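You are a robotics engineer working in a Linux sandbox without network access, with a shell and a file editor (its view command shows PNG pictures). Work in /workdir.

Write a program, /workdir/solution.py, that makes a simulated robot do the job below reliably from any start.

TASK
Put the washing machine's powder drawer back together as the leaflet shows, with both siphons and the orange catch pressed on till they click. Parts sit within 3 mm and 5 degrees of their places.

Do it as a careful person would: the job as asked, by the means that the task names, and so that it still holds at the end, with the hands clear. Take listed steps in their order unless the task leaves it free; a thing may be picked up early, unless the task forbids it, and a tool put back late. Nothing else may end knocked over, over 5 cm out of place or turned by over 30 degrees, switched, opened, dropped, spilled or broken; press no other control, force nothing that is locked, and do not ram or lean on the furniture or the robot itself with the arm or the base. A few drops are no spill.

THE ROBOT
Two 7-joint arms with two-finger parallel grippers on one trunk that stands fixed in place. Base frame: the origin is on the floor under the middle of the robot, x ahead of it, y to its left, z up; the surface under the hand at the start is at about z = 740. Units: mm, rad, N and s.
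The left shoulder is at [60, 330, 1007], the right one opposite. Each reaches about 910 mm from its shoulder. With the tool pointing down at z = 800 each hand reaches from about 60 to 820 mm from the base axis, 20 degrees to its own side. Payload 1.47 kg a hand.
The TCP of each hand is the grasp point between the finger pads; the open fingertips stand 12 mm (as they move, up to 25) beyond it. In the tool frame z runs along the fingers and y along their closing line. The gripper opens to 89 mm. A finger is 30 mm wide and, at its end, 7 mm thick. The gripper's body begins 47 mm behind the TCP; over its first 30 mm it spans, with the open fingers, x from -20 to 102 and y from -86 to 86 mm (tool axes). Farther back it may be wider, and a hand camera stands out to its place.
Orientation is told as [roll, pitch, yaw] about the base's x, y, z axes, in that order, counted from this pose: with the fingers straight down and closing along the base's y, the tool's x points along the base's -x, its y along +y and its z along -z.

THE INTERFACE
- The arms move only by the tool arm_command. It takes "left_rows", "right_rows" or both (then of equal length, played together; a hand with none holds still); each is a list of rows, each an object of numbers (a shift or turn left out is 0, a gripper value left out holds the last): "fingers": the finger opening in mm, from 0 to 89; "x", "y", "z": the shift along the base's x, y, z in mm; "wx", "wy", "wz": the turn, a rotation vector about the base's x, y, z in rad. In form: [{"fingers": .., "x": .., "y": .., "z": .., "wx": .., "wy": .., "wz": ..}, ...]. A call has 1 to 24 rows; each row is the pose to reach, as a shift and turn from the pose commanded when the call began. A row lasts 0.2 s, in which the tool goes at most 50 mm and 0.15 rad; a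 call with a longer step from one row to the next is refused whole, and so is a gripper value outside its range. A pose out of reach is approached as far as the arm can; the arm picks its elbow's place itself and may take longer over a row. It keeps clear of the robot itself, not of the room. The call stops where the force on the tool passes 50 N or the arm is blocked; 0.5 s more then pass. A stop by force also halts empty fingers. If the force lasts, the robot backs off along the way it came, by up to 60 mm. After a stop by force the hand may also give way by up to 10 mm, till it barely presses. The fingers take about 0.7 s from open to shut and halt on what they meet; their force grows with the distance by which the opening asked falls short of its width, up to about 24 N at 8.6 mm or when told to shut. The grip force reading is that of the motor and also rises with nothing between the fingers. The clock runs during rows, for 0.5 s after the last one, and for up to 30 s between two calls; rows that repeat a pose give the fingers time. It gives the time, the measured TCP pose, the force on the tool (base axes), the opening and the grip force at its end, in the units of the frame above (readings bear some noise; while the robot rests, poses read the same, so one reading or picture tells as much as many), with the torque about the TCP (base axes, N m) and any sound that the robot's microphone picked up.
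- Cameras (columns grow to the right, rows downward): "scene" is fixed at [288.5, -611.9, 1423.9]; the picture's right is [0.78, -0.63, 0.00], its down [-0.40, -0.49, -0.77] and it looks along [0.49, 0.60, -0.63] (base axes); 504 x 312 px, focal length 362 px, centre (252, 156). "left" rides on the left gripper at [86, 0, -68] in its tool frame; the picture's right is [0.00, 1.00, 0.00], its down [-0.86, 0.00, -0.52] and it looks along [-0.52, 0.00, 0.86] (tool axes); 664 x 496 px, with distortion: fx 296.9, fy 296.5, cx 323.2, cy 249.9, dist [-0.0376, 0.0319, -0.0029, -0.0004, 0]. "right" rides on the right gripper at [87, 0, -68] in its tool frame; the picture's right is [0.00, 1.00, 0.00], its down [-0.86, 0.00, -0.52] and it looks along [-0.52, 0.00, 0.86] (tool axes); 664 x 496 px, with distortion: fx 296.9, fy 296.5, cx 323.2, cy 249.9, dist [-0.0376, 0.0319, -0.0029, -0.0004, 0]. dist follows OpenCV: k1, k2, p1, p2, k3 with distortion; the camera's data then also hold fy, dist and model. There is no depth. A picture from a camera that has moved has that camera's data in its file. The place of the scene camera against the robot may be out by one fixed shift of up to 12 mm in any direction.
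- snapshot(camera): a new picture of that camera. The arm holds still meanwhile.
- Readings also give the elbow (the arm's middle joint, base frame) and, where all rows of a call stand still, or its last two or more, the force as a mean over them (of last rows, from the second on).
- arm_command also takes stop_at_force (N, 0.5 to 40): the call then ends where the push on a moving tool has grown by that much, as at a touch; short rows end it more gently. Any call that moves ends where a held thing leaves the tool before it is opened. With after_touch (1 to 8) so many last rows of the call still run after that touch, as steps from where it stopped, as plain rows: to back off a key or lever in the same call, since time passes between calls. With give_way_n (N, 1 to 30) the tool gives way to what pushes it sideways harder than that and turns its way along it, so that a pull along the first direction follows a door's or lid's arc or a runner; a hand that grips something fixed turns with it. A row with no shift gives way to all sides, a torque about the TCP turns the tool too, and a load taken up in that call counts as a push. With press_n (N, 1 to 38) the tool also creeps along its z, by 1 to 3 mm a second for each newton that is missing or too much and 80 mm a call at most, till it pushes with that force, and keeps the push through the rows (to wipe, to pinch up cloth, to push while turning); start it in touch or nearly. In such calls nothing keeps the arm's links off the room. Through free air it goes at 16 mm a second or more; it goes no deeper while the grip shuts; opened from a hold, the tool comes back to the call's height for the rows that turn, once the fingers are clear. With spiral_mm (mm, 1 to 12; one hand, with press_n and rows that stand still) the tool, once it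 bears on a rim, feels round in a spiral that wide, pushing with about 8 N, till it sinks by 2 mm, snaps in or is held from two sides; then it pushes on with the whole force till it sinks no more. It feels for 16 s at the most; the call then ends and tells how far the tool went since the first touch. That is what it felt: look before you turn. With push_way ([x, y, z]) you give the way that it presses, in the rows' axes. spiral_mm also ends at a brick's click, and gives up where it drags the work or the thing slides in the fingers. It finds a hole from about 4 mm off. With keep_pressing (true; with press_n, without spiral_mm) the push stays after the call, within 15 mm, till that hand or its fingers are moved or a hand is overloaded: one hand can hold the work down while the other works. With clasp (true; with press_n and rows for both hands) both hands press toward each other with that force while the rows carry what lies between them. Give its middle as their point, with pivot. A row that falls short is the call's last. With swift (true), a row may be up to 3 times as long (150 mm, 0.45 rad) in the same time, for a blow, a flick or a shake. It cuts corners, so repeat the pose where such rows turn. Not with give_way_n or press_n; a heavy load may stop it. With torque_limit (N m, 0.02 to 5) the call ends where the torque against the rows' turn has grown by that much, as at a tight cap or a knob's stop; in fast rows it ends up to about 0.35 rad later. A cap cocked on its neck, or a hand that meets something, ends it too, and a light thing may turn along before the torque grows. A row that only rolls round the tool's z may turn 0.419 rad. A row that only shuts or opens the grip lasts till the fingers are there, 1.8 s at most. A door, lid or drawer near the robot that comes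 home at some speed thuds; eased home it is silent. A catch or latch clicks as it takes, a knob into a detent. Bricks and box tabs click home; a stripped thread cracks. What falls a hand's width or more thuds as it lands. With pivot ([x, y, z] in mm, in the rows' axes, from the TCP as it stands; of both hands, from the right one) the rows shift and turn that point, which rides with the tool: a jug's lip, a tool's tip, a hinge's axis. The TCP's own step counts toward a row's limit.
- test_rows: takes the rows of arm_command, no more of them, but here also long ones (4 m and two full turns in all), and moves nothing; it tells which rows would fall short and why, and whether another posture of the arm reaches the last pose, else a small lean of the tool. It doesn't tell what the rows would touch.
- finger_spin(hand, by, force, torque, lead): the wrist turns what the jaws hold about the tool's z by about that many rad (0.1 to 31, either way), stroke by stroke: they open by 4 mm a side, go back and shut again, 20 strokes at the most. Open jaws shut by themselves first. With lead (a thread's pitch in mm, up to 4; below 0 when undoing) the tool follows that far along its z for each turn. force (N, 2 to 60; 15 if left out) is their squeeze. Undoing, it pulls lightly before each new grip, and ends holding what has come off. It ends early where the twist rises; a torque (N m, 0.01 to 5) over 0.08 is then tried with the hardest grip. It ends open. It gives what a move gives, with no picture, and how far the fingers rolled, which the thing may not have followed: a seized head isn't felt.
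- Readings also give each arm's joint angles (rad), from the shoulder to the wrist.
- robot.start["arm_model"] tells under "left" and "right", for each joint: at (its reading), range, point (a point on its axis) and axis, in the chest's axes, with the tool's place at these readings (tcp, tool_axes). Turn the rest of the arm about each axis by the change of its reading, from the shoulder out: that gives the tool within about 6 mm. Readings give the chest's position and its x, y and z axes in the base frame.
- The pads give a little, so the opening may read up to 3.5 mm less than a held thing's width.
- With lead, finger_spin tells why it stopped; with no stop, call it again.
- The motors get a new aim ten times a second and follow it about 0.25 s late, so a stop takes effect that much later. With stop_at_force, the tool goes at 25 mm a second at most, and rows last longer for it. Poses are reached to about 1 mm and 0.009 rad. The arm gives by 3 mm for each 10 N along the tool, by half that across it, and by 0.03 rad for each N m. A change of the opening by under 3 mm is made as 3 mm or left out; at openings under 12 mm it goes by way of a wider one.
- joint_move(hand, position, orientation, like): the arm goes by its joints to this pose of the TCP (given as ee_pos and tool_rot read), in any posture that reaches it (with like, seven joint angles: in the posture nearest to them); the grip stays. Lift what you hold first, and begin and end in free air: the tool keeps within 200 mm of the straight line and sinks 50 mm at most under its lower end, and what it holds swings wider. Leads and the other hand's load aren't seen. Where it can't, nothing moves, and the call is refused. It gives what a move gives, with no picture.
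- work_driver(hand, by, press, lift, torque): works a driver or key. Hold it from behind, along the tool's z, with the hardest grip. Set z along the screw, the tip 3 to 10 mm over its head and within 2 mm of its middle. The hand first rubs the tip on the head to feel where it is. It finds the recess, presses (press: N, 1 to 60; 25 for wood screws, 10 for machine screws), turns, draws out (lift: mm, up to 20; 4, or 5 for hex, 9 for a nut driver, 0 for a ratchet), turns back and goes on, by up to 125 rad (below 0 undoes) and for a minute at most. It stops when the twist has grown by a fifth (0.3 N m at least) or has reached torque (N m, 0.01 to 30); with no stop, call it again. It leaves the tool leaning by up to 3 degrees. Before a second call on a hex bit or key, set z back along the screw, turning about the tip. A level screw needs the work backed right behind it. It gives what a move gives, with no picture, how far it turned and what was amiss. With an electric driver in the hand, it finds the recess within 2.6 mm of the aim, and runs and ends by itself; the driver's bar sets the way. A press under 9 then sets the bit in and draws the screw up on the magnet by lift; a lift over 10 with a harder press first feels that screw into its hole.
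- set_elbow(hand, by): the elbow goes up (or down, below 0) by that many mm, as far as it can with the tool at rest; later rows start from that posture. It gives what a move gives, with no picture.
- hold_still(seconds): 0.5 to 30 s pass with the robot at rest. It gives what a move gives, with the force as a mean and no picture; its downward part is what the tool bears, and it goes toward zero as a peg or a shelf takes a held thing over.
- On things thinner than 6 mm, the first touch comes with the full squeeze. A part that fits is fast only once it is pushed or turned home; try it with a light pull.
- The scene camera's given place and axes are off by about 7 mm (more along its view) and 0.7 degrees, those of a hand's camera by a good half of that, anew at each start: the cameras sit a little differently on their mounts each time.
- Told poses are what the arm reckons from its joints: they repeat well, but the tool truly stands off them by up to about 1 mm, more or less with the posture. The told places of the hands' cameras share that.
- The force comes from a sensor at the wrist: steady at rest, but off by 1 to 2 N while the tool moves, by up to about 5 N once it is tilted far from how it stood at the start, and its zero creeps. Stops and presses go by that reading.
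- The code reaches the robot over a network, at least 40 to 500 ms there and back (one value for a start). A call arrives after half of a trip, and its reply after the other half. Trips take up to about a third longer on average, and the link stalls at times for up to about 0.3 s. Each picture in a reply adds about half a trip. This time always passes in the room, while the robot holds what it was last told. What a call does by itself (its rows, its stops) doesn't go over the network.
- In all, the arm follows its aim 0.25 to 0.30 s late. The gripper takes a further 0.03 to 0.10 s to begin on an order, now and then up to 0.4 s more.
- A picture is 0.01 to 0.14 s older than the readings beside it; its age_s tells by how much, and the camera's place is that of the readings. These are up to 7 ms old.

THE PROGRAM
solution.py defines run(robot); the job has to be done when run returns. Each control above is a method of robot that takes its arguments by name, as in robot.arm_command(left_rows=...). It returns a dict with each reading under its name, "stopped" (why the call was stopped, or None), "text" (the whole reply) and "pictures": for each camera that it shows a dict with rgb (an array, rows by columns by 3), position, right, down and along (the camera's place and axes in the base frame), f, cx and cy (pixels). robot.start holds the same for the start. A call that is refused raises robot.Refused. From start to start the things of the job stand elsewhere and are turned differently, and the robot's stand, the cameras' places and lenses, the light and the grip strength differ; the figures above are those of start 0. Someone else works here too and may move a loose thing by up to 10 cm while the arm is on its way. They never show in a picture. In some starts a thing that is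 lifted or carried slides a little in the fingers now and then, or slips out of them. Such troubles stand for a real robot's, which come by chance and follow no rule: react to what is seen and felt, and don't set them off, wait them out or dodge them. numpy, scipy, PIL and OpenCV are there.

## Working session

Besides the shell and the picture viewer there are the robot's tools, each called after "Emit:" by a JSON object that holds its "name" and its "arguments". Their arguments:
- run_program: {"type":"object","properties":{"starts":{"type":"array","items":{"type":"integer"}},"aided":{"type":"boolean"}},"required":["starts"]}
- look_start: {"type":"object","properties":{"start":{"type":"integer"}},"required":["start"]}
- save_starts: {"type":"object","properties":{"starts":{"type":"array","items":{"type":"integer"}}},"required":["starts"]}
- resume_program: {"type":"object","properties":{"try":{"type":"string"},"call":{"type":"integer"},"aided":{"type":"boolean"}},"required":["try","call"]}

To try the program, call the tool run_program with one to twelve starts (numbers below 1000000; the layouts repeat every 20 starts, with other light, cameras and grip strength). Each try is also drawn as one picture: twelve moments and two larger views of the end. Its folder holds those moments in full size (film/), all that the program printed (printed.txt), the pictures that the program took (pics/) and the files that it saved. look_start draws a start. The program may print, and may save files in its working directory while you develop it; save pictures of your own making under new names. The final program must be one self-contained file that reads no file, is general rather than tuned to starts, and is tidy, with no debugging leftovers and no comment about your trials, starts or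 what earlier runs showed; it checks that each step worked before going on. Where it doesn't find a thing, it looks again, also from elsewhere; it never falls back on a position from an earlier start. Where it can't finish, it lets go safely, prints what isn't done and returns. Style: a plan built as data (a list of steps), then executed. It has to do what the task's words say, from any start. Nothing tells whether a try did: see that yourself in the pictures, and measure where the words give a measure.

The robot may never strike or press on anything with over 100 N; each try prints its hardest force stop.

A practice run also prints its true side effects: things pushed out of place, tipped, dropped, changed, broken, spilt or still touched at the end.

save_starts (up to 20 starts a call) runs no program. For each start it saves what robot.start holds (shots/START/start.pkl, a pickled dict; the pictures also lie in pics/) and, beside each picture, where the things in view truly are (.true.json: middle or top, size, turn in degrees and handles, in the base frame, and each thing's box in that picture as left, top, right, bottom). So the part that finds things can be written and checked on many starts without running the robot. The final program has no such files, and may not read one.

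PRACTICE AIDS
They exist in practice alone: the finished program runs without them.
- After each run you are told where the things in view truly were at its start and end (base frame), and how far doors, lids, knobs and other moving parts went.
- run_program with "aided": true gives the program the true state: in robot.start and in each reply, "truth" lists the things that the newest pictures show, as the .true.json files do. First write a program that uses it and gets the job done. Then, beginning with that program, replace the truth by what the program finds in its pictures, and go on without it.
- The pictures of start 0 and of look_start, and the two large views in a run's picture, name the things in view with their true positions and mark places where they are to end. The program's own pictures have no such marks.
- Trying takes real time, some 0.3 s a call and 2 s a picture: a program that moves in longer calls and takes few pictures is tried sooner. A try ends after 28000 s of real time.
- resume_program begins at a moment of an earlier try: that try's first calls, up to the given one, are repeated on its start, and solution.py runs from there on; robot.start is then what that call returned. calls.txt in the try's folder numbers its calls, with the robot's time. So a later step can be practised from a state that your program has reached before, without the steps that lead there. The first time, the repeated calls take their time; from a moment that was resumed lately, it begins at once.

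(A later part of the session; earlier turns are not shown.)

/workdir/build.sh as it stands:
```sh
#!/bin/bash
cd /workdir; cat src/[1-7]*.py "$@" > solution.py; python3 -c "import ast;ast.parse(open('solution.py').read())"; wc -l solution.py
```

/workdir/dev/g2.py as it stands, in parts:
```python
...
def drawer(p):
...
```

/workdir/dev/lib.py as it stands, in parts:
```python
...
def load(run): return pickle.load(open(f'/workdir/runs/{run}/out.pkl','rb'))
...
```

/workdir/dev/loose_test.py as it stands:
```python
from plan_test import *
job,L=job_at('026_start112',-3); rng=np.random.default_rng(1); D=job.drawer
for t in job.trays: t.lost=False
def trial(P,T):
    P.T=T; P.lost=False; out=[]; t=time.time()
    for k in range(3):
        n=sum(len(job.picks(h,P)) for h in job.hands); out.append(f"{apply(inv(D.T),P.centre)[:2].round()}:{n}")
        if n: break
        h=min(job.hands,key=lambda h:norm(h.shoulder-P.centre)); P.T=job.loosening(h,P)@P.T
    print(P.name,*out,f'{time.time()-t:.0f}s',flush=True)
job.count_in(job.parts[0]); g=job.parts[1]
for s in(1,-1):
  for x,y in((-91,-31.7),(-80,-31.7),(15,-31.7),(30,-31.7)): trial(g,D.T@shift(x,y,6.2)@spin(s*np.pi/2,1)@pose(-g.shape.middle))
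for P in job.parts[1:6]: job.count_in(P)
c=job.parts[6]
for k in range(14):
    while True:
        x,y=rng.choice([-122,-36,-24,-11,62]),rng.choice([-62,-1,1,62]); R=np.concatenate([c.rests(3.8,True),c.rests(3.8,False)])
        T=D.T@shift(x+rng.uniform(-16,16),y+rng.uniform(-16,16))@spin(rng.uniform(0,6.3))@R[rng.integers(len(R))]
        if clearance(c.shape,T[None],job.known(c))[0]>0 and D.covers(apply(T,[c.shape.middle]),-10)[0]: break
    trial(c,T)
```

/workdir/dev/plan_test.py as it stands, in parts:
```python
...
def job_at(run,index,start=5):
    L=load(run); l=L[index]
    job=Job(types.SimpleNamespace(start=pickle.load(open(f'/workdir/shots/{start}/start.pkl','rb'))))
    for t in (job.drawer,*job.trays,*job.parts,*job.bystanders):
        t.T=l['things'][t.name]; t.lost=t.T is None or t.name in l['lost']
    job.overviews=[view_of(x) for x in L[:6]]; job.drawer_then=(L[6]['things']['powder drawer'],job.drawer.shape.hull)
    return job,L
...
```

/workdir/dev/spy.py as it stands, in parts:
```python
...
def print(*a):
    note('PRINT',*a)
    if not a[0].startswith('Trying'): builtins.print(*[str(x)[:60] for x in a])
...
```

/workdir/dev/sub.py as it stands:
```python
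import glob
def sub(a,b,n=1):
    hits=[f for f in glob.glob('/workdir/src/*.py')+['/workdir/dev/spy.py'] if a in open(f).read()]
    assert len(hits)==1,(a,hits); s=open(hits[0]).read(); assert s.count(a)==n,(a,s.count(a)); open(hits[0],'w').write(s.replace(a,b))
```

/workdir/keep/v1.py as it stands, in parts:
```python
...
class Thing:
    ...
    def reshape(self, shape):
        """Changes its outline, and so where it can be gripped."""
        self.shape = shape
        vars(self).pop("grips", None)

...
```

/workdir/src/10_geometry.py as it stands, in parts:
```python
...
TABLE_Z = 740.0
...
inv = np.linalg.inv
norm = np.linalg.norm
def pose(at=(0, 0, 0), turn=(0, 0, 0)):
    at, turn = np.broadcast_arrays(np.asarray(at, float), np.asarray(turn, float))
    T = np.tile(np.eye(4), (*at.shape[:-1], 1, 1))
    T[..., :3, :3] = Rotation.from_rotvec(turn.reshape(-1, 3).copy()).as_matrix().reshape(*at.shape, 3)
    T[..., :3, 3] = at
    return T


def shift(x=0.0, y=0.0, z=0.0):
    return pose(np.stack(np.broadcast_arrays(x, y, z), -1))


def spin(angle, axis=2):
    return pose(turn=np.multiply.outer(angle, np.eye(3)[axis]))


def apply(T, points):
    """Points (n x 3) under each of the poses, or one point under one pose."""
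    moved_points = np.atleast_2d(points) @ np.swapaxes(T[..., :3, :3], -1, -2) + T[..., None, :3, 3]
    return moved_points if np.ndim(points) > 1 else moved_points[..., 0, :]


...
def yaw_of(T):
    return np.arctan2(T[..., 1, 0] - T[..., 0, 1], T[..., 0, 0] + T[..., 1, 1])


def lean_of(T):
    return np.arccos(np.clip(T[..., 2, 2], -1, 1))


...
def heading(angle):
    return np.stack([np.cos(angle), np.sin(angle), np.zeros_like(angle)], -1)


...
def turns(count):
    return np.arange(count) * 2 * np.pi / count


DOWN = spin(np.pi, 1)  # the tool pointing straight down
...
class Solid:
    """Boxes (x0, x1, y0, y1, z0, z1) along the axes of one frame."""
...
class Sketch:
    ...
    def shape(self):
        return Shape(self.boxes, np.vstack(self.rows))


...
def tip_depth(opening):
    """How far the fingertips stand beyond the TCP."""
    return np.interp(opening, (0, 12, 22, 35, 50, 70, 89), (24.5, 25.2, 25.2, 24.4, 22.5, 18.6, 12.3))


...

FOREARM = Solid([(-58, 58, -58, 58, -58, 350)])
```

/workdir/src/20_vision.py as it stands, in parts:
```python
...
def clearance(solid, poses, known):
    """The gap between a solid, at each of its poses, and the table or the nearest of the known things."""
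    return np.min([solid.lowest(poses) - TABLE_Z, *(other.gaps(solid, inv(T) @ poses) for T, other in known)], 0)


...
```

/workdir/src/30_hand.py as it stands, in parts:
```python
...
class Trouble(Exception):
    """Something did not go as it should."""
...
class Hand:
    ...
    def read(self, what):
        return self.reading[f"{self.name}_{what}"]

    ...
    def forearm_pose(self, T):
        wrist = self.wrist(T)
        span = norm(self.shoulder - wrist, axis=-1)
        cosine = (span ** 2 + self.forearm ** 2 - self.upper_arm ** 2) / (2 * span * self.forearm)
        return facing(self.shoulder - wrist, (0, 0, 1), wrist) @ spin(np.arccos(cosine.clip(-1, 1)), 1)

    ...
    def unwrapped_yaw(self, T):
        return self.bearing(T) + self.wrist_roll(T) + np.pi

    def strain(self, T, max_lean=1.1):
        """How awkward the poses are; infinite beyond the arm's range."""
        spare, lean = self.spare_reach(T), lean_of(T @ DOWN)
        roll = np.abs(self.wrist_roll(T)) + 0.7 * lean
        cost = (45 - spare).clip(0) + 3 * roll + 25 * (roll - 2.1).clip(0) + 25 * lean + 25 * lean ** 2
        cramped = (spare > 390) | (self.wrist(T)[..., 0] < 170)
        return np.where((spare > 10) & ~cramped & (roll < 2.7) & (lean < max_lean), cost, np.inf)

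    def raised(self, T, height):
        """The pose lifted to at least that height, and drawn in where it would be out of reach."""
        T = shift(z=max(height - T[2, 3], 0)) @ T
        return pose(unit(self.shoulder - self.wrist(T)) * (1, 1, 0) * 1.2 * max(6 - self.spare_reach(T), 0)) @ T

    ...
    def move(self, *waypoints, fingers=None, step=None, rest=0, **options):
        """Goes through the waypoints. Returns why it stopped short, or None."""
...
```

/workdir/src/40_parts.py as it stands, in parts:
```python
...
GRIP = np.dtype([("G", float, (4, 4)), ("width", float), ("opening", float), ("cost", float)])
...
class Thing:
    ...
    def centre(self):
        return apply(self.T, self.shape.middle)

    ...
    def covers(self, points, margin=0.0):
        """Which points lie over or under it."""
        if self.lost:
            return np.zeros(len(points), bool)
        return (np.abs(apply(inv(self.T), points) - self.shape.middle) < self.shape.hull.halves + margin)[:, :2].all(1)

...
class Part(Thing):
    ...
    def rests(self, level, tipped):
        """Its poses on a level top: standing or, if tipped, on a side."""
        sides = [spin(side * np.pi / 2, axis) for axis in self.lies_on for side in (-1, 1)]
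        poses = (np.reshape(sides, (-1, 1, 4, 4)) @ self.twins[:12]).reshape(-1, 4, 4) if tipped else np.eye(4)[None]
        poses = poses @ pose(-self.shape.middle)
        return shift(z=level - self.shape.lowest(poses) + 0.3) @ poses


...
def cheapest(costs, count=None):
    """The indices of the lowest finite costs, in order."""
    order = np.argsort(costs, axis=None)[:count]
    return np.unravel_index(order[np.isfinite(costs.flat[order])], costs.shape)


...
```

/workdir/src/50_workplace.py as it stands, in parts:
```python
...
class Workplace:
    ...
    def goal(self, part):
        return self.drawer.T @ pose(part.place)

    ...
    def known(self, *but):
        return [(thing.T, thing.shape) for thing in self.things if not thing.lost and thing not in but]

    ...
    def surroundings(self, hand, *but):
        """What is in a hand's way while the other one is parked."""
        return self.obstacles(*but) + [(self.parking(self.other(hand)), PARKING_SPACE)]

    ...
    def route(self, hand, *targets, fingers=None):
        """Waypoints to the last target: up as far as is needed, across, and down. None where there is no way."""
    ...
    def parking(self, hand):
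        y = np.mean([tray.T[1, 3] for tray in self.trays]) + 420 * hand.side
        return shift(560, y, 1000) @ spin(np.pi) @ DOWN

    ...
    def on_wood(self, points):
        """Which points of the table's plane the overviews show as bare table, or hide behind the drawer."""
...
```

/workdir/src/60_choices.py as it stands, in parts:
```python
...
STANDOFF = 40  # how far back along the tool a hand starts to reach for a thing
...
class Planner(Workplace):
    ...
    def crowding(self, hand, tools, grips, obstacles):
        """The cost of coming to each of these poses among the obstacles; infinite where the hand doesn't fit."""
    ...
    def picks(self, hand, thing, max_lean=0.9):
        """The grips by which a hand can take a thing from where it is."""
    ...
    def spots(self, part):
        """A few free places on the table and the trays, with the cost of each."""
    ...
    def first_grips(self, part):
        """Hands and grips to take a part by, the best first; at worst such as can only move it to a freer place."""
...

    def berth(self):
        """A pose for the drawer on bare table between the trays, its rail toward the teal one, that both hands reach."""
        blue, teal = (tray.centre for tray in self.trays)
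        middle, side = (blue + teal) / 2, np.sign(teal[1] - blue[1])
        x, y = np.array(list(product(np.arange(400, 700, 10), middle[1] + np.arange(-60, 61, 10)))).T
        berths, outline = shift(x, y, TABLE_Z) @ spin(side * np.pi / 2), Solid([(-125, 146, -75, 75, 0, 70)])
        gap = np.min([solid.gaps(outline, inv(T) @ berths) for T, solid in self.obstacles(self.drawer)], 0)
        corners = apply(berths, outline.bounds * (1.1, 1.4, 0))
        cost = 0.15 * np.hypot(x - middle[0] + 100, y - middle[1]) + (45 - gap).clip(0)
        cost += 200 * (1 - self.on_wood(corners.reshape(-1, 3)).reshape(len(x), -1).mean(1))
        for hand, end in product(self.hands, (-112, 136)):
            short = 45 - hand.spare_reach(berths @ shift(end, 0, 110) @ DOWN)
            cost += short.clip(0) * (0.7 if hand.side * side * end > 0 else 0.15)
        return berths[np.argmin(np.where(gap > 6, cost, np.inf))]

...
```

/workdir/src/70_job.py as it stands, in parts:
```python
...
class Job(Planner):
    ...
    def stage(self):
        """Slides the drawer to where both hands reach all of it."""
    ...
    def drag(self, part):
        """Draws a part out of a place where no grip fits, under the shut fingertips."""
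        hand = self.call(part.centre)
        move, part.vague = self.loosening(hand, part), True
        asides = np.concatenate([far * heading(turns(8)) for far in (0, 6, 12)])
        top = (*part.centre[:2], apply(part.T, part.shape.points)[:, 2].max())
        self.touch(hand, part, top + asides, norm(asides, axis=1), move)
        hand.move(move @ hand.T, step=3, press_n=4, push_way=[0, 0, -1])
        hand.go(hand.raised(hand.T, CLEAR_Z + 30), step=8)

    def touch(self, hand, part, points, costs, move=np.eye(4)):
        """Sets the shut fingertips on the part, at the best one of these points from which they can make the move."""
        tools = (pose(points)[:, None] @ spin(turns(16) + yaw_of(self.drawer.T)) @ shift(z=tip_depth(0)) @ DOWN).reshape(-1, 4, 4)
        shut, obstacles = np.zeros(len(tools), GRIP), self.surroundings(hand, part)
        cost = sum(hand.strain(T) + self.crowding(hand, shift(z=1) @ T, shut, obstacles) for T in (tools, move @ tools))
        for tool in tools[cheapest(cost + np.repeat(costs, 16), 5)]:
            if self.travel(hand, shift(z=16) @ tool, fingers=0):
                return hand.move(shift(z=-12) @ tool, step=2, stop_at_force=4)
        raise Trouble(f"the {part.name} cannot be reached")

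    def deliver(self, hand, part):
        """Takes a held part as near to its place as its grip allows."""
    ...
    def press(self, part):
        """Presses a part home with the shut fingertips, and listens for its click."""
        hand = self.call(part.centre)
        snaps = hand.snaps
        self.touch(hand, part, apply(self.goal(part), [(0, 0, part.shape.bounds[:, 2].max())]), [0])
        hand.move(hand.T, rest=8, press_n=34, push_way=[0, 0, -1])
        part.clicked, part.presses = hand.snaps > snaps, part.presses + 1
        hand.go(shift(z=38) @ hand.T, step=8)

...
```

```bash
cd /workdir/dev && python3 - <<'EOF'
from sub import sub
sub('''        for move in moves:
            part.T = move @ start
            merits.append(len(self.picks(hand, part)))
''','''        for move in moves:
            part.T = move @ start
            forearm = hand.forearm_pose(pose(part.centre + (0, 0, 20)) @ DOWN)
            merits.append(len(self.picks(hand, part)) + min(clearance(FOREARM, forearm[None], self.obstacles())[0], 30) / 30)
''')
sub('''        self.touch(hand, part, top + asides, norm(asides, axis=1), move)
''','''        leans = np.vstack([np.zeros(3), 0.25 * heading(turns(8)), 0.5 * heading(turns(8))])
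        self.touch(hand, part, top + asides, norm(asides, axis=1), move, leans)
''')
sub('''    def touch(self, hand, part, points, costs, move=np.eye(4)):
        """Sets the shut fingertips on the part, at the best one of these points from which they can make the move."""
        tools = (pose(points)[:, None] @ spin(turns(16) + yaw_of(self.drawer.T)) @ shift(z=tip_depth(0)) @ DOWN).reshape(-1, 4, 4)
        shut, obstacles = np.zeros(len(tools), GRIP), self.surroundings(hand, part)
        cost = sum(hand.strain(T) + self.crowding(hand, shift(z=1) @ T, shut, obstacles) for T in (tools, move @ tools))
        for tool in tools[cheapest(cost + np.repeat(costs, 16), 5)]:
''','''    def touch(self, hand, part, points, costs, move=np.eye(4), leans=np.zeros((1, 3))):
        """Sets the shut fingertips on the part, at the best of these points and leans from which they can make the move."""
        stances = (spin(turns(16) + yaw_of(self.drawer.T))[:, None] @ pose(turn=leans)).reshape(-1, 4, 4)
        over_lowest_corner = pose(np.sign(stances[:, 2, :3].round(3)) * (15, 7.5, tip_depth(0)))
        tools = (pose(points)[:, None] @ stances @ over_lowest_corner @ DOWN).reshape(-1, 4, 4)
        shut, obstacles = np.zeros(len(tools), GRIP), self.surroundings(hand, part)
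        cost = sum(hand.strain(T) + self.crowding(hand, shift(z=1) @ T, shut, obstacles) for T in (tools, move @ tools))
        for tool in tools[cheapest(cost + np.repeat(costs, len(stances)), 12)]:
''')
EOF
cat > corridor.py <<'EOF'
from plan_test import *
run='029_start128'
L=load(run); i=next(k for k,l in enumerate(L) if 'install' in l['tag'] or 'examine' in l['tag']); job,L=job_at(run,i,8)
rng=np.random.default_rng(int(sys.argv[1]))
for h in job.hands: h.T=job.parking(h); h.yaw=h.unwrapped_yaw(h.T); h.can_follow=lambda w:True
class Done(Exception): pass
def travel(hand,*t,fingers=None):
    if job.route(hand,*t,fingers=fingers): raise Done(t[-1])
    return False
job.travel=travel; job.make_way=lambda h:None
lo=job.loosening
def loosening(h,p): job.mv=lo(h,p); return job.mv
job.loosening=loosening
for P in [job.parts[k] for k in eval(sys.argv[2])]:
    home=P.T; n=0
    while n<6:
        at=(rng.uniform(470,570),rng.uniform(-220,220))
        R=np.concatenate([P.rests(TABLE_Z,True)] if P.lies_on else [P.rests(TABLE_Z,False)])
        T=shift(*at)@spin(rng.uniform(0,6.28))@R[rng.integers(len(R))]
        leaf=next(iter(job.bystanders))
        if clearance(P.shape,T[None],job.known(P)+[(leaf.T,leaf.shape)])[0]<0.05: continue
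        n+=1; P.T=T; P.lost=False; out=[]; t0=time.time()
        for k in range(4):
            opts=job.first_grips(P); ok=[(h,g) for h,g in opts if job.route(h,h.raised(P.T@g['G']@shift(z=-STANDOFF),0),fingers=g['opening'])]
            out.append(f"{P.centre[:2].round()}:{len(ok)}/{len(opts)}")
            if ok: break
            try: job.drag(P)
            except Done as d: out.append(f"drag lean {lean_of(d.args[0]@DOWN):.2f}"); P.T=job.mv@P.T
            except Trouble as e: out.append('NOREACH')
        print(P.name,*out,f'{time.time()-t0:.0f}s',flush=True)
    P.T=home
EOF
(timeout 560 python3 corridor.py 1 '[0,2,6]' > /tmp/c1.txt 2>&1 &) ; timeout 560 python3 corridor.py 2 '[1,4,5,7]'; cat /tmp/c1.txt
```

```text
liquid gate [ 522. -125.]:0/0 drag lean 0.25 [ 558. -150.]:5/5 4s
liquid gate [529. 117.]:0/0 drag lean 0.25 [537. 144.]:1/1 3s
liquid gate [532.   3.]:0/0 drag lean 0.25 [535.  30.]:0/0 drag lean 0.25 [534.  75.]:0/0 drag lean 0.25 [533. 114.]:0/0 drag lean 0.25 7s
liquid gate [533.  85.]:0/0 drag lean 0.25 [536. 129.]:1/1 3s
liquid gate [532.  -3.]:0/0 drag lean 0.25 [534. -27.]:0/0 drag lean 0.25 [537. -53.]:0/0 drag lean 0.25 [537. -90.]:0/0 drag lean 0.25 6s
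liquid gate [523. -33.]:0/0 drag lean 0.25 [540. -32.]:0/0 drag lean 0.25 [541. -77.]:0/0 drag lean 0.25 [ 542. -120.]:0/0 drag lean 0.25 6s
dosing insert [ 522. -107.]:16/16 5s
dosing insert [ 516. -116.]:9/9 2s
dosing insert [524. -83.]:12/12 2s
dosing insert [525.  58.]:18/18 3s
dosing insert [507. 172.]:9/9 3s
dosing insert [524.  78.]:16/16 3s
softener lid [ 532. -107.]:7/7 1s
softener lid [514.  76.]:2/2 0s
softener lid [527. 105.]:2/2 0s
softener lid [524.  -6.]:9/9 1s
softener lid [529.  23.]:9/9 1s
softener lid [518.  31.]:9/9 1s
drawer front [515.  39.]:0/0 drag lean 0.25 [547.  49.]:0/0 drag lean 0.25 [546.  89.]:0/0 drag lean 0.25 [545. 124.]:0/0 drag lean 0.00 13s
drawer front [522.  18.]:0/0 drag lean 0.25 [544.  18.]:0/0 drag lean 0.25 [544.  53.]:0/0 drag lean 0.25 [543.  94.]:0/0 drag lean 0.25 10s
drawer front [532.  -9.]:0/0 drag lean 0.25 [538. -23.]:0/0 drag lean 0.25 [539. -64.]:0/0 drag lean 0.25 [539. -99.]:0/0 drag lean 0.25 8s
drawer front [525.  36.]:0/0 drag lean 0.25 [541.  37.]:0/0 drag lean 0.25 [540.  71.]:0/0 drag lean 0.25 [539. 116.]:0/0 drag lean 0.25 10s
drawer front [ 534. -107.]:0/0 drag lean 0.25 [ 542. -116.]:0/0 drag lean 0.25 [ 543. -151.]:0/0 drag lean 0.25 [ 544. -196.]:9/9 8s
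drawer front [527.   3.]:0/0 drag lean 0.25 [538.  29.]:0/0 drag lean 0.25 [539.  66.]:0/0 drag lean 0.25 [540. 105.]:0/0 drag lean 0.25 7s
lane divider [524. -75.]:0/0 drag lean 0.25 [542. -65.]:0/0 drag lean 0.25 [ 542. -110.]:0/0 drag lean 0.25 [ 543. -142.]:1/1 7s
lane divider [532. 122.]:0/0 drag lean 0.25 [534. 150.]:0/0 drag lean 0.25 [533. 124.]:1/1 5s
lane divider [ 529. -106.]:0/0 drag lean 0.25 [ 532. -144.]:1/1 3s
lane divider [521. 111.]:0/0 drag lean 0.25 [526. 136.]:1/1 3s
lane divider [534. 134.]:0/0 drag lean 0.25 [543. 146.]:0/0 drag lean 0.25 [524. 149.]:5/5 6s
lane divider [521. 125.]:0/0 drag lean 0.25 [520. 143.]:7/7 3s
softener siphon [547.  11.]:0/0 drag lean 0.25 [513.  10.]:12/12 13s
softener siphon [510. -90.]:0/0 drag lean 0.25 [539. -77.]:3/3 9s
softener siphon [493. 150.]:0/0 drag lean 0.25 [535. 152.]:6/6 15s
softener siphon [490. 215.]:8/8 4s
softener siphon [534. -52.]:2/2 4s
softener siphon [499. 109.]:0/0 drag lean 0.25 [529. 124.]:9/9 13s
release catch [491. 178.]:3/3 1s
release catch [531. 135.]:9/9 4s
release catch [507. -10.]:8/8 3s
release catch [526. -49.]:17/17 5s
release catch [531. 159.]:9/9 3s
release catch [499. 124.]:6/6 3s
```

```bash
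cd /workdir/dev && python3 - <<'EOF'
from sub import sub
sub('''        for move in moves:
            part.T = move @ start
            forearm = hand.forearm_pose(pose(part.centre + (0, 0, 20)) @ DOWN)
            merits.append(len(self.picks(hand, part)) + min(clearance(FOREARM, forearm[None], self.obstacles())[0], 30) / 30)
''','''        open_ground = self.spots(part)[0][:1]
        for move in moves:
            part.T = move @ start
            merits.append(len(self.picks(hand, part)) - 0.01 * norm(open_ground - part.centre))
''')
sub('''to where there is more room to grip it."""''','''to where it can be gripped or else toward open ground."""''')
sub('''[[(45, 45, 0)], [(0, 0, 1.2)]]''','''[[(60, 60, 0)], [(0, 0, 1.2)]]''')
sub('''for share in np.linspace(0, 1, 5)])''','''for share in np.linspace(0, 1, 7)])''')
EOF
sed -i 's/for k in range(4):/for k in range(6):/' corridor.py
(timeout 560 python3 corridor.py 1 '[0,2,3]' > /tmp/c1.txt 2>&1 &) ; timeout 560 python3 corridor.py 2 '[1,7,7]' | sed 's/drag lean//g'; sed 's/drag lean//g' /tmp/c1.txt; timeout 300 python3 loose_test.py
```

```text
liquid gate [ 522. -125.]:0/0  0.25 [ 525. -152.]:5/5 4s
liquid gate [529. 117.]:0/0  0.25 [529. 140.]:1/1 3s
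liquid gate [532.   3.]:0/0  0.25 [533.  52.]:0/0  0.25 [534.  97.]:0/0  0.25 [533. 127.]:1/1 7s
liquid gate [533.  85.]:0/0  0.25 [532. 139.]:1/1 3s
liquid gate [532.  -3.]:0/0 NOREACH [532.  -3.]:0/0 NOREACH [532.  -3.]:0/0 NOREACH [532.  -3.]:0/0 NOREACH [532.  -3.]:0/0  0.25 [535.  33.]:0/0  0.25 9s
liquid gate [523. -33.]:0/0  0.25 [530.  13.]:0/0  0.25 [531.  71.]:0/0  0.25 [534. 131.]:0/0  0.25 [548. 132.]:0/0  0.25 [544. 145.]:3/3 12s
drawer front [525.  58.]:0/0  0.25 [526.   3.]:0/0  0.25 [527. -54.]:0/0  0.25 [ 529. -112.]:0/0  0.25 [ 535. -168.]:7/7 11s
drawer front [522. -77.]:0/0  0.25 [ 527. -131.]:0/0  0.25 [ 528. -184.]:9/9 7s
drawer front [532. -89.]:0/0  0.25 [ 539. -129.]:0/0  0.25 [ 539. -155.]:0/0  0.25 [ 542. -155.]:0/0  0.25 [ 540. -157.]:0/0  0.25 [ 540. -157.]:0/0  0.25 21s
drawer front [522.  18.]:0/0  0.25 [528. -42.]:0/0  0.25 [528. -84.]:0/0  0.25 [ 532. -130.]:0/0  0.25 [ 538. -189.]:9/9 12s
drawer front [532.  -9.]:0/0  0.25 [533. -67.]:0/0  0.25 [ 535. -122.]:0/0  0.25 [ 536. -180.]:9/9 10s
drawer front [524. -35.]:0/0  0.25 [525. -95.]:0/0  0.25 [ 540. -152.]:0/0  0.25 [ 541. -211.]:9/9 9s
drawer front [525.  36.]:0/0  0.25 [534. -20.]:0/0  0.25 [535. -64.]:0/0  0.25 [536. -87.]:0/0  0.25 [ 540. -119.]:0/0  0.25 [ 538. -120.]:0/0  0.25 16s
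drawer front [ 534. -107.]:0/0  0.25 [ 539. -146.]:0/0  0.25 [ 539. -155.]:0/0  0.25 [ 539. -156.]:0/0  0.25 [ 538. -156.]:0/0  0.25 [ 539. -156.]:0/0  0.25 20s
drawer front [527.   3.]:0/0  0.25 [528. -49.]:0/0  0.25 [ 529. -105.]:0/0  0.25 [ 542. -164.]:9/9 5s
drawer front [530. -90.]:0/0  0.25 [ 531. -148.]:0/0  0.25 [ 532. -206.]:9/9 4s
drawer front [520.  47.]:0/0  0.25 [521.  -9.]:0/0  0.25 [527. -67.]:0/0  0.25 [ 528. -115.]:0/0  0.25 [ 529. -172.]:8/8 7s
drawer front [519.  53.]:0/0  0.25 [520.  -6.]:0/0  0.25 [521. -55.]:0/0  0.25 [ 522. -110.]:0/0  0.25 [ 544. -168.]:7/7 7s
lane divider [524. -75.]:0/0  0.25 [537. -42.]:0/0  0.25 [537.   9.]:0/0  0.25 [536.  68.]:0/0  0.25 [536.  92.]:0/0  0.25 [535. 144.]:1/1 11s
lane divider [532. 122.]:0/0  0.25 [533. 139.]:1/1 3s
lane divider [ 529. -106.]:0/0  0.25 [ 541. -155.]:1/1 3s
lane divider [521. 111.]:0/0  0.25 [517. 161.]:1/1 3s
lane divider [534. 134.]:0/0  0.25 [535. 108.]:0/0  0.25 [535.  87.]:0/0  0.25 [535. 106.]:0/0  0.25 [535.  88.]:0/0  0.25 [535. 119.]:0/0  0.25 14s
lane divider [521. 125.]:0/0  0.25 [542. 127.]:0/0  0.25 [542. 133.]:0/0  0.25 [533. 134.]:1/1 8s
softener siphon [547.  11.]:0/0  0.25 [537. -34.]:11/11 14s
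softener siphon [510. -90.]:0/0  0.25 [528. -33.]:8/8 16s
softener siphon [493. 150.]:0/0  0.25 [550. 151.]:4/4 14s
softener siphon [490. 215.]:8/8 4s
softener siphon [534. -52.]:2/2 3s
softener siphon [499. 109.]:0/0  0.25 [545. 161.]:6/6 14s
bleach siphon [531. 135.]:8/8 1s
bleach siphon [507. -10.]:0/0  0.25 [523. -51.]:11/11 14s
bleach siphon [526. -49.]:11/11 9s
bleach siphon [531. 159.]:9/9 5s
bleach siphon [499. 124.]:3/3 4s
bleach siphon [523.  49.]:9/9 5s
liquid gate [-91. -32.]:8 1s
liquid gate [-80. -32.]:6 0s
liquid gate [ 15. -32.]:0 [  8. -32.]:4 3s
liquid gate [ 30. -32.]:0 [  8. -32.]:4 2s
liquid gate [-91. -32.]:0 [-68. -32.]:8 2s
liquid gate [-80. -32.]:0 [-67. -31.]:8 2s
liquid gate [ 15. -32.]:0 [  2. -33.]:8 2s
liquid gate [ 30. -32.]:0 [  4. -32.]:8 2s
release catch [51. 14.]:0 [71. 21.]:0 [70. 51.]:0 8s
release catch [-111.   -4.]:0 [-90.  35.]:32 2s
release catch [-34.  15.]:0 [-27.  31.]:152 2s
release catch [69. 14.]:0 [69. 50.]:0 [94. 50.]:0 7s
release catch [-26.  51.]:0 [-32.  32.]:124 2s
release catch [62. 13.]:0 [62. 52.]:0 [87. 52.]:0 6s
release catch [-44. -16.]:0 [-67. -41.]:187 2s
release catch [-52. -10.]:0 [-68. -35.]:388 2s
release catch [-113.   17.]:0 [-97.  40.]:55 2s
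release catch [-11. -47.]:0 [ 27. -34.]:135 2s
release catch [67. 13.]:0 [67. 53.]:0 [96. 53.]:0 7s
release catch [-33.  15.]:0 [-29.  33.]:8 2s
release catch [-108.  -16.]:0 [-52. -24.]:62 2s
release catch [-14. -48.]:0 [ 27. -42.]:242 2s
```

```bash
cd /workdir/dev && python3 - <<'EOF'
from sub import sub
import re
s=open('/workdir/src/60_choices.py').read()
a=s.index('    def loosening('); b=s.index('    def berth(')
s=s[:a]+'''    def shoves(self, part, far):
        """Some long level moves of a part that little hinders, each as four stages in the base frame."""
        frame = pose(part.centre) @ spin(yaw_of(self.drawer.T))
        steps = self.random.uniform(-1, 1, (2, 1000, 3)) ** 5 * [[(far, far, 0)], [(0, 0, 1.2)]]
        stages = np.array([frame @ pose(*(share * steps)) @ inv(frame) for share in np.linspace(0, 1, far // 10 + 1)])
        gaps = np.array([clearance(part.shape, shift(z=3) @ moves @ part.T, self.obstacles(part)) for moves in stages])
        ends = apply(stages[-1], np.append(part.centre[:2], TABLE_Z))
        borne = np.any([self.on_wood(ends), *(thing.covers(ends) for thing in (self.drawer, *self.trays))], 0)
        cost = 40 * (gaps[0].clip(None, 0) - gaps).clip(0).max(0) - norm(steps[0], axis=1) + 1000 * ~borne
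        return stages[::far // 30, np.argsort(cost)[:72:3]].swapaxes(0, 1)

    def loosening(self, hand, part):
        """A shove of a part to where there is more room to grip it; a short one where that will do."""
        start, options = part.T, []
        for far in (60, 120, 210):
            for shove in self.shoves(part, far):
                part.T = shove[-1] @ start
                options.append((len(self.picks(hand, part)), shove))
            part.T = start
            grips, shove = max(options, key=lambda option: option[0])
            if grips > 2:
                break
        return shove

'''+s[b:]
open('/workdir/src/60_choices.py','w').write(s)
sub('''        move, part.vague = self.loosening(hand, part), True
''','''        shove, part.vague = self.loosening(hand, part), True
''')
sub('''norm(asides, axis=1), move, leans)
        hand.move(move @ hand.T, step=3, press_n=4, push_way=[0, 0, -1])
''','''norm(asides, axis=1), shove, leans)
        start = hand.T
        hand.move(*(shove[1:] @ start), step=4, press_n=4, push_way=[0, 0, -1])
        part.T = hand.T @ inv(start) @ part.T
''')
sub('''costs, move=np.eye(4), leans=np.zeros((1, 3))):
        """Sets the shut fingertips on the part, at the best of these points and leans from which they can make the move."""''',
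'''costs, shove=np.eye(4)[None], leans=np.zeros((1, 3))):
        """Sets the shut fingertips on the part, at the best of these points and leans from which they can shove it so."""''')
sub('''for T in (tools, move @ tools))''','''for T in shove[:, None] @ tools)''')
sub('''FOREARM = Solid([(-58, 58, -58, 58, -58, 350)])''','''FOREARM = Solid([(-x, x, -y, y, -58, 350) for x, y in ((58, 24), (44, 44), (24, 58))])''')
sub('''        leans = np.vstack([np.zeros(3), 0.25 * heading(turns(8)), 0.5 * heading(turns(8))])
''','''        leans = np.vstack([np.zeros(3), 0.2 * heading(turns(8)), 0.4 * heading(turns(8))])
''')
EOF
sed -i 's/P.T=job.mv@P.T/P.T=job.mv[-1]@P.T/' corridor.py; sed -i 's/job.loosening(h,P)@P.T/job.loosening(h,P)[-1]@P.T/' loose_test.py plan_test.py
(timeout 560 python3 corridor.py 1 '[0,2,1]' > /tmp/c1.txt 2>&1 &) ; timeout 560 python3 corridor.py 2 '[1,7,7]' | sed 's/drag lean//g'; sleep 20; sed 's/drag lean//g' /tmp/c1.txt
```

```text
liquid gate [ 522. -125.]:0/0  0.20 [ 552. -153.]:5/5 5s
liquid gate [529. 117.]:0/0  0.20 [529. 147.]:1/1 5s
liquid gate [532.   3.]:0/0  0.20 [530. 119.]:4/4 6s
liquid gate [533.  85.]:0/0  0.20 [530. 143.]:7/7 4s
liquid gate [532.  -3.]:0/0  0.20 [531.  55.]:0/0  0.20 [532.  -3.]:0/0  0.20 [533. -62.]:0/0  0.20 [532.  -3.]:0/0  0.20 [ 543. -149.]:1/1 24s
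liquid gate [523. -33.]:0/0  0.20 [522.  25.]:0/0  0.20 [520. 132.]:7/7 9s
drawer front [525.  58.]:0/0  0.00 [536. 109.]:9/9 6s
drawer front [522. -77.]:0/0  0.20 [ 524. -185.]:9/9 6s
drawer front [532. -89.]:0/0  0.20 [ 544. -208.]:9/9 7s
drawer front [522.  18.]:0/0  0.00 [529. -42.]:0/0  0.20 [ 553. -246.]:9/9 18s
drawer front [532.  -9.]:0/0  0.20 [ 536. -202.]:9/9 8s
drawer front [524. -35.]:0/0  0.20 [ 595. -234.]:9/9 9s
drawer front [525.  36.]:0/0  0.00 [540. 129.]:7/7 9s
drawer front [ 534. -107.]:0/0  0.20 [ 542. -226.]:9/9 8s
drawer front [527.   3.]:0/0  0.00 [526.  60.]:0/0  0.00 [539.   2.]:0/0  0.00 [538.  62.]:0/0  0.00 [524. 121.]:0/0  0.00 [547. 172.]:9/9 51s
drawer front [530. -90.]:0/0  0.20 [ 540. -204.]:9/9 5s
drawer front [520.  47.]:0/0  0.00 [529. 106.]:0/0  0.00 [531. 159.]:0/0  0.00 [530. 219.]:0/0  0.00 [641. 215.]:9/9 24s
drawer front [519.  53.]:0/0  0.00 [530. 112.]:0/0  0.00 [596. 289.]:9/9 13s
lane divider [524. -75.]:0/0 NOREACH [524. -75.]:0/0 NOREACH [524. -75.]:0/0 NOREACH [524. -75.]:0/0  0.20 [523. -15.]:0/0 NOREACH [523. -15.]:0/0  0.20 32s
lane divider [532. 122.]:0/0  0.00 [532. 152.]:2/2 7s
lane divider [ 529. -106.]:0/0  0.20 [ 535. -137.]:1/1 3s
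lane divider [521. 111.]:0/0  0.20 [562. 151.]:1/1 5s
lane divider [534. 134.]:7/7 1s
lane divider [521. 125.]:0/0  0.20 [548. 146.]:7/7 6s
softener siphon [547.  11.]:0/0  0.00 [549. -48.]:11/11 18s
softener siphon [510. -90.]:0/0  0.20 [ 563. -149.]:9/9 10s
softener siphon [493. 150.]:0/0  0.20 [550. 151.]:4/4 18s
softener siphon [490. 215.]:9/9 4s
softener siphon [534. -52.]:10/10 6s
softener siphon [499. 109.]:0/0  0.20 [554. 163.]:5/5 19s
liquid gate [531. 135.]:1/1 1s
liquid gate [526. -49.]:0/0  0.20 [525.  10.]:0/0  0.20 [516. 133.]:7/7 12s
liquid gate [523.  49.]:0/0  0.20 [522. 109.]:0/0  0.20 [521. 150.]:1/1 12s
liquid gate [524. -22.]:0/0  0.20 [ 541. -136.]:5/5 6s
liquid gate [535.  47.]:0/0  0.20 [534. 126.]:4/4 6s
liquid gate [513.  81.]:0/0 NOREACH [513.  81.]:0/0 NOREACH [513.  81.]:0/0  0.20 [530. 137.]:7/7 16s
```

```bash
cd /workdir/dev && cat > noreach.py <<'EOF'
exec(open('corridor.py').read().split('for P in [job')[0])
P=job.parts[0]; n=0
while True:
    at=(rng.uniform(470,570),rng.uniform(-220,220)); R=P.rests(TABLE_Z,True)
    T=shift(*at)@spin(rng.uniform(0,6.28))@R[rng.integers(len(R))]; leaf=next(iter(job.bystanders))
    if clearance(P.shape,T[None],job.known(P)+[(leaf.T,leaf.shape)])[0]>=0.05: break
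P.T=T; print(P.centre)
cr=job.crowding
def crowding(hand,tools,grips,obs):
    r=cr(hand,tools,grips,obs)
    if len(tools)==6528: print('   finite',(np.isfinite(r)).sum(),'with strain',np.isfinite(r+hand.strain(tools)).sum(), 'forearm ok',(clearance(FOREARM, hand.forearm_pose(tools), obs)>10.3).sum())
    return r
job.crowding=crowding
for k in range(3):
    try: job.drag(P)
    except Done as d: print('ok')
    except Trouble as e: print('NOREACH')
    print(apply(job.mv[-1],P.centre),np.degrees(yaw_of(job.mv[-1])))
EOF
python3 noreach.py 1
```

```text
[523.81 -74.92 742.35]
   finite 13 with strain 12 forearm ok 1836
   finite 14 with strain 10 forearm ok 3788
   finite 2804 with strain 2217 forearm ok 5082
   finite 1689 with strain 1344 forearm ok 5078
NOREACH
[ 696.95 -191.35  742.35] -4.155220936394668e-06
   finite 13 with strain 12 forearm ok 1836
   finite 202 with strain 172 forearm ok 3866
   finite 18 with strain 9 forearm ok 4510
   finite 355 with strain 270 forearm ok 3048
NOREACH
[ 710.46 -121.58  742.35] -0.15277638145498487
   finite 13 with strain 12 forearm ok 1836
   finite 149 with strain 135 forearm ok 3820
   finite 0 with strain 0 forearm ok 4638
   finite 2245 with strain 1777 forearm ok 3726
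NOREACH
[ 709.88 -144.74  742.35] 26.579172268248715
```

```bash
cd /workdir/dev && python3 - <<'EOF'
from sub import sub
sub('''        cost = 40 * (gaps[0].clip(None, 0) - gaps).clip(0).max(0) - norm(steps[0], axis=1) + 1000 * ~borne
''','''        cost = (gaps[0].clip(None, 0) - gaps).clip(0).max(0) - norm(steps[0], axis=1) / far + 10 * ~borne
''')
EOF
(timeout 560 python3 corridor.py 1 '[0,0,1]' > /tmp/c1.txt 2>&1 &) ; timeout 560 python3 corridor.py 2 '[1,7,0]' | sed 's/drag lean//g'; sleep 20; sed 's/drag lean//g' /tmp/c1.txt
```

```text
liquid gate [ 522. -125.]:0/0  0.20 [ 551. -151.]:7/7 6s
liquid gate [529. 117.]:0/0  0.00 [537. 143.]:7/7 5s
liquid gate [532.   3.]:0/0  0.20 [530. 113.]:4/4 7s
liquid gate [533.  85.]:0/0  0.20 [532. 144.]:1/1 4s
liquid gate [532.  -3.]:0/0  0.20 [531.  55.]:0/0  0.20 [530. 115.]:0/0  0.00 [543. 147.]:3/3 14s
liquid gate [523. -33.]:0/0  0.20 [522.  26.]:0/0  0.20 [520. 145.]:7/7 8s
drawer front [525.  58.]:0/0  0.00 [536.  89.]:9/9 7s
drawer front [522. -77.]:0/0  0.20 [ 575. -194.]:9/9 9s
drawer front [532. -89.]:0/0  0.20 [ 543. -184.]:9/9 9s
drawer front [522.  18.]:0/0  0.00 [528.  78.]:0/0  0.00 [538. 157.]:3/3 23s
drawer front [532.  -9.]:0/0  0.20 [531.  51.]:0/0  0.00 [529. 108.]:0/0  0.00 [532.  50.]:0/0  0.00 [531. 109.]:0/0  0.00 [530. 131.]:0/0  0.00 70s
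drawer front [524. -35.]:0/0  0.20 [ 538. -244.]:9/9 9s
lane divider [ 520. -142.]:0/0 NOREACH [ 520. -142.]:0/0  0.20 [ 557. -170.]:7/7 7s
lane divider [534. -18.]:0/0  0.20 [532.  42.]:0/0  0.20 [529. 128.]:3/3 5s
lane divider [509. 114.]:0/0  0.20 [511. 149.]:7/7 2s
lane divider [526. -55.]:0/0  0.20 [530.   4.]:0/0  0.20 [529.  63.]:0/0  0.20 [526. 123.]:0/0  0.20 [526. 147.]:7/7 11s
lane divider [ 521. -156.]:0/0  0.20 [ 576. -155.]:9/9 3s
lane divider [513. 108.]:0/0  0.20 [540. 128.]:7/7 2s
lane divider [524. -75.]:0/0  0.20 [523. -17.]:0/0  0.20 [522.  43.]:0/0  0.20 [521. 120.]:7/7 15s
lane divider [532. 122.]:0/0  0.00 [537. 132.]:1/1 6s
lane divider [ 529. -106.]:0/0  0.20 [ 550. -162.]:6/6 6s
lane divider [521. 111.]:0/0  0.20 [521. 140.]:1/1 4s
lane divider [534. 134.]:7/7 1s
lane divider [521. 125.]:0/0  0.20 [548. 137.]:3/3 7s
lane divider [534. -52.]:0/0  0.20 [ 538. -154.]:1/1 5s
lane divider [531. 135.]:1/1 1s
lane divider [526. -49.]:0/0  0.20 [525.   7.]:0/0  0.20 [531.  67.]:0/0  0.20 [530. 115.]:1/1 15s
lane divider [523.  49.]:0/0  0.20 [534. 104.]:3/3 6s
lane divider [524. -22.]:0/0  0.20 [530. -81.]:0/0  0.20 [529. -21.]:0/0  0.20 [536. -79.]:0/0  0.20 [530. -21.]:0/0  0.20 [531. -81.]:0/0  0.20 28s
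lane divider [535.  47.]:0/0  0.20 [533. 133.]:4/4 6s
liquid gate [513.  81.]:0/0  0.20 [513. 130.]:7/7 8s
liquid gate [525.  25.]:0/0  0.20 [524.  85.]:0/0  0.20 [536. 127.]:4/4 14s
liquid gate [ 524. -126.]:0/0  0.20 [ 571. -166.]:7/7 6s
liquid gate [532.  -1.]:0/0  0.20 [537. -58.]:0/0  0.20 [ 539. -169.]:1/1 11s
liquid gate [518. -50.]:0/0 NOREACH [518. -50.]:0/0 NOREACH [518. -50.]:0/0 NOREACH [518. -50.]:0/0 NOREACH [518. -50.]:0/0 NOREACH [518. -50.]:0/0 NOREACH 29s
liquid gate [526. -34.]:0/0  0.20 [ 534. -154.]:1/1 5s
```

```bash
cd /workdir/dev && python3 - <<'EOF'
from sub import sub
sub('''        """Draws a part out of a place where no grip fits, under the shut fingertips."""''','''        """Draws a part out of a place where no grip fits, under the shut fingertips; or else moves the drawer off."""''')
sub('''        self.touch(hand, part, top + asides, norm(asides, axis=1), shove, leans)
''','''        if not self.touch(hand, part, top + asides, norm(asides, axis=1), shove, leans):
            if not self.drawer.covers([part.centre])[0]:
                self.stage()
            raise Trouble(f"the {part.name} cannot be reached")
''')
sub('''        """Sets the shut fingertips on the part, at the best of these points and leans from which they can shove it so."""''',
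'''        """Sets the shut fingertips on the part at one of the points, so that they can shove it. Returns whether they could."""''')
sub('''                return hand.move(shift(z=-12) @ tool, step=2, stop_at_force=4)
        raise Trouble(f"the {part.name} cannot be reached")
''','''                hand.move(shift(z=-12) @ tool, step=2, stop_at_force=4)
                return True
        return False
''')
sub('''        self.touch(hand, part, apply(self.goal(part), [(0, 0, part.shape.bounds[:, 2].max())]), [0])
''','''        if not self.touch(hand, part, apply(self.goal(part), [(0, 0, part.shape.bounds[:, 2].max())]), [0]):
            raise Trouble(f"the {part.name} cannot be pressed")
''')
EOF
timeout 300 python3 loose_test.py | head -12; cd .. && ./build.sh dev/spy.py
```

```text
liquid gate [-91. -32.]:8 1s
liquid gate [-80. -32.]:6 0s
liquid gate [ 15. -32.]:0 [  8. -32.]:4 6s
liquid gate [ 30. -32.]:0 [  8. -32.]:4 6s
liquid gate [-91. -32.]:0 [-68. -32.]:8 2s
liquid gate [-80. -32.]:0 [-68. -32.]:8 2s
liquid gate [ 15. -32.]:0 [-10. -32.]:8 2s
liquid gate [ 30. -32.]:0 [-11. -32.]:8 2s
release catch [51. 14.]:0 [111.   9.]:0 [52. 14.]:0 19s
release catch [-111.   -4.]:0 [-95. -45.]:60 2s
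release catch [-34.  15.]:0 [-35.  32.]:152 2s
release catch [69. 14.]:0 [114.  14.]:0 [58. 14.]:0 19s
1991 solution.pyTraceback (most recent call last):
  File "/workdir/dev/loose_test.py", line 21, in <module>
    trial(c,T)
    ~~~~~^^^^^
  File "/workdir/dev/loose_test.py", line 10, in trial
    print(P.name,*out,f'{time.time()-t:.0f}s',flush=True)
    ~~~~~^^^^^^^^^^^^^^^^^^^^^^^^^^^^^^^^^^^^^^^^^^^^^^^^
BrokenPipeError: [Errno 32] Broken pipe
Exception ignored on flushing sys.stdout:
BrokenPipeError: [Errno 32] Broken pipe
```

Emit:
{"name": "resume_program", "arguments": {"try": "030_start208", "call": 86, "aided": true}}

```text
start 208: the program ran to its end; ended at 1260 s after 346 calls; force stops 0; side effects: none; picture: runs/031_start208/film.png
truly, at the start (base frame, mm): powder drawer middle [736.0, -2.0, 769.0], turned 166.0 degrees; liquid gate middle [590.0, -390.0, 775.0], turned 90.0 degrees; lane divider middle [590.0, -320.0, 775.0], turned 90.0 degrees; dosing insert middle [706.0, 268.0, 776.0], turned 94.0 degrees; softener lid middle [600.0, 270.0, 756.0], turned 94.0 degrees; drawer front middle [643.0, 374.0, 780.0], turned 94.0 degrees; softener siphon middle [590.0, -250.0, 763.0], turned 90.0 degrees; bleach siphon middle [690.0, -380.0, 763.0], turned 90.0 degrees; release catch middle [727.0, -355.0, 751.0], turned 171.0 degrees; drawer leaflet middle [391.0, -11.0, 873.0], turned 92.0 degrees; blue parts tray middle [635.0, -320.0, 749.0], turned 90.0 degrees; yellow t-shirt middle [367.0, 406.0, 776.0], its own corners (two of the hem, then the upper outer ends) [[446.0, 410.0, 745.0], [374.0, 402.0, 745.0], [318.0, 504.0, 745.0], [422.0, 329.0, 745.0]], the middle of its top edge [283.0, 429.0, 749.0], 21%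 lying open
truly, at the end (base frame, mm): powder drawer middle [634.0, -16.0, 769.0], turned 93.0 degrees; liquid gate middle [590.0, -390.0, 775.0], turned 90.0 degrees; lane divider middle [540.0, -96.0, 742.0], turned -176.0 degrees; dosing insert middle [706.0, 268.0, 776.0], turned 94.0 degrees; softener lid middle [600.0, 270.0, 756.0], turned 94.0 degrees; drawer front middle [643.0, 374.0, 780.0], turned 94.0 degrees; softener siphon middle [590.0, -250.0, 763.0], turned 90.0 degrees; bleach siphon middle [690.0, -380.0, 763.0], turned 90.0 degrees; release catch middle [727.0, -355.0, 751.0], turned 170.0 degrees; blue parts tray middle [635.0, -320.0, 749.0], turned 90.0 degrees; teal parts tray middle [647.0, 309.0, 746.0], turned 94.0 degrees; yellow t-shirt middle [367.0, 406.0, 776.0], its own corners (two of the hem, then the upper outer ends) [[446.0, 410.0, 745.0], [374.0, 402.0, 745.0], [318.0, 504.0, 745.0], [422.0, 329.0, 745.0]], the middle of its top edge [283.0, 429.0, 749.0], 21% lying open; small washing tub middle [370.0, 415.0, 785.0], turned 90.0 degrees
Not done: fit the lane divider; fit the liquid gate; fit the softener
```

```bash
cd /workdir && grep -v -E 'accept (powder|blue tray|teal tray|softener|bleach|release|liquid|dosing|drawer front)' runs/031_start208/log.txt | cut -c1-170 | head -120
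```

```text
survey() #0
  accept leaflet 0.73/297 [417  -7 872] lean 27 yaw 92 | err [26  4 -1] 0 92
  accept tub 0.49/600 [370 416 785] lean 0 yaw 90 | err [0 1 0] 0 90
stage() #18
  berth [630.  -16.7 740. ] [ 0.  0. 90.]
  mount [ 2.9  0.1 -9.5] [-0.3 -0.  -0.3] drawer [625.8 -19.7 740. ] [ 0.   0.  90.5]
  mount [-1.8 -1.   4.6] [-0.1  0.1 -0.3] drawer [625.  -21.1 740. ] [ 0.   0.  90.3]
REJECT lane divider 0.33/395 -
install(lane divider) #60
  accept lane divider 0.69/192 [ 498 -178  768] lean 119 yaw 149 | err [ -24 -156   26] 90 -155
  examine(lane divider) #68
    REJECT lane divider 0.45/678 [ 498 -178  768] lean 119 yaw 149 | err [ -24 -156   26] 90 -155
  accept lane divider 0.62/245 [ 501 -174  768] lean 29 yaw 180 | err [ -21 -152   26] 90 -155
  examine(lane divider) #81
    accept lane divider 0.51/694 [ 490 -163  772] lean 96 yaw 5 | err [ -32 -141   30] 90 -155
  take(right, lane divider, grip(w43/59 tip[ 10. -20.  22.] z[-0.5   0.87  0.  ] c97)) #88 [ 0.2 -0.  -0.2]
PRINT Trying to fit the lane divider: the lane divider has moved
install(lane divider) #91
  accept lane divider 0.57/581 [ 498 -106  771] lean 23 yaw -179 | err [-24 -84  29] 90 -155
  examine(lane divider) #98
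    accept lane divider 0.63/588 [522 -22 742] lean 90 yaw -178 | err [0 0 0] 90 -155
  drag(lane divider) #104
  examine(lane divider) #108
    accept lane divider 0.66/510 [526 -75 742] lean 90 yaw -177 | err [-1  0  0] 90 -177
  drag(lane divider) #114
  examine(lane divider) #118
    accept lane divider 0.71/559 [ 530 -116  742] lean 90 yaw -179 | err [-1 -1  0] 90 -179
  drag(lane divider) #125
  examine(lane divider) #129
    accept lane divider 0.74/443 [530 -61 742] lean 90 yaw 1 | err [-1  0  0] 90 -179
  drag(lane divider) #135
  examine(lane divider) #139
    accept lane divider 0.74/464 [532 -95 742] lean 90 yaw 1 | err [-1  0  0] 90 -179
  drag(lane divider) #145
  examine(lane divider) #149
    accept lane divider 0.72/589 [ 536 -149  742] lean 90 yaw 2 | err [-1  0  0] 90 -178
  drag(lane divider) #155
  examine(lane divider) #159
    accept lane divider 0.66/577 [535 -93 742] lean 90 yaw 3 | err [-1  0  0] 90 -178
  drag(lane divider) #165
  examine(lane divider) #169
    accept lane divider 0.67/611 [ 538 -152  742] lean 90 yaw 2 | err [-1 -1  0] 90 -178
  drag(lane divider) #175
  examine(lane divider) #179
    accept lane divider 0.67/581 [536 -98 742] lean 90 yaw 3 | err [-1  0  0] 90 -177
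  drag(lane divider) #185
  examine(lane divider) #189
    accept lane divider 0.69/669 [ 538 -154  742] lean 90 yaw 3 | err [-1 -1  0] 90 -177
  drag(lane divider) #196
  examine(lane divider) #200
    accept lane divider 0.68/618 [536 -99 742] lean 90 yaw 3 | err [-1 -1  0] 90 -178
  drag(lane divider) #206
  examine(lane divider) #210
    accept lane divider 0.70/663 [ 540 -155  742] lean 90 yaw 2 | err [-1 -1  0] 90 -178
  drag(lane divider) #217
  examine(lane divider) #221
    accept lane divider 0.66/579 [ 537 -100  742] lean 90 yaw 3 | err [-1 -1  0] 90 -177
  drag(lane divider) #227
  examine(lane divider) #231
    accept lane divider 0.69/642 [ 540 -159  742] lean 90 yaw 12 | err [-1 -1  0] 90 -168
  drag(lane divider) #237
  examine(lane divider) #241
    accept lane divider 0.67/556 [ 536 -102  742] lean 90 yaw 10 | err [-1 -1  0] 90 -170
  drag(lane divider) #247
  examine(lane divider) #251
    accept lane divider 0.69/643 [ 540 -159  742] lean 90 yaw 4 | err [-1 -1  0] 90 -176
  drag(lane divider) #257
  examine(lane divider) #261
    accept lane divider 0.59/665 [ 538 -103  742] lean 90 yaw 4 | err [ 0 -1  0] 90 -176
  drag(lane divider) #267
  examine(lane divider) #271
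    accept lane divider 0.68/693 [ 541 -161  742] lean 90 yaw 4 | err [-1 -1  0] 90 -176
  drag(lane divider) #277
  examine(lane divider) #281
    accept lane divider 0.64/688 [ 536 -101  742] lean 90 yaw -3 | err [-1 -1  0] 90 177
  drag(lane divider) #287
  examine(lane divider) #291
    accept lane divider 0.72/603 [ 541 -155  742] lean 90 yaw -2 | err [-1 -1  0] 90 178
  drag(lane divider) #297
  examine(lane divider) #301
    accept lane divider 0.60/657 [ 538 -101  742] lean 90 yaw 5 | err [-1 -1  0] 90 -175
  drag(lane divider) #307
  examine(lane divider) #311
    accept lane divider 0.71/704 [ 541 -157  742] lean 90 yaw 4 | err [-2 -1  0] 90 -176
  drag(lane divider) #317
  examine(lane divider) #321
    accept lane divider 0.62/633 [ 538 -100  742] lean 90 yaw 5 | err [-1  0  0] 90 -175
  drag(lane divider) #327
  examine(lane divider) #331
    accept lane divider 0.68/660 [ 542 -156  742] lean 90 yaw 8 | err [-1 -1  0] 90 -172
  drag(lane divider) #338
PRINT Trying to fit the lane divider: the lane divider does not go into its place
withdraw() #342
PRINT Not done: fit the lane divider; fit the liquid gate; fit the softener siphon; fit the bleach siphon; fit the dosing insert; fit the softener lid; fit the release ca
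FINAL ivider:[-66  66 -33]t90 d gate:[-337   95    0]t0 siphon:[-267   24   -4]t0 siphon:[-302  -69   -4]t0 insert:[190 -55   0]t0 er lid:[225 -13 -38]t0  catch:[-227  -7
END t 1259.5 cpu 242.739376734 pics 110
```

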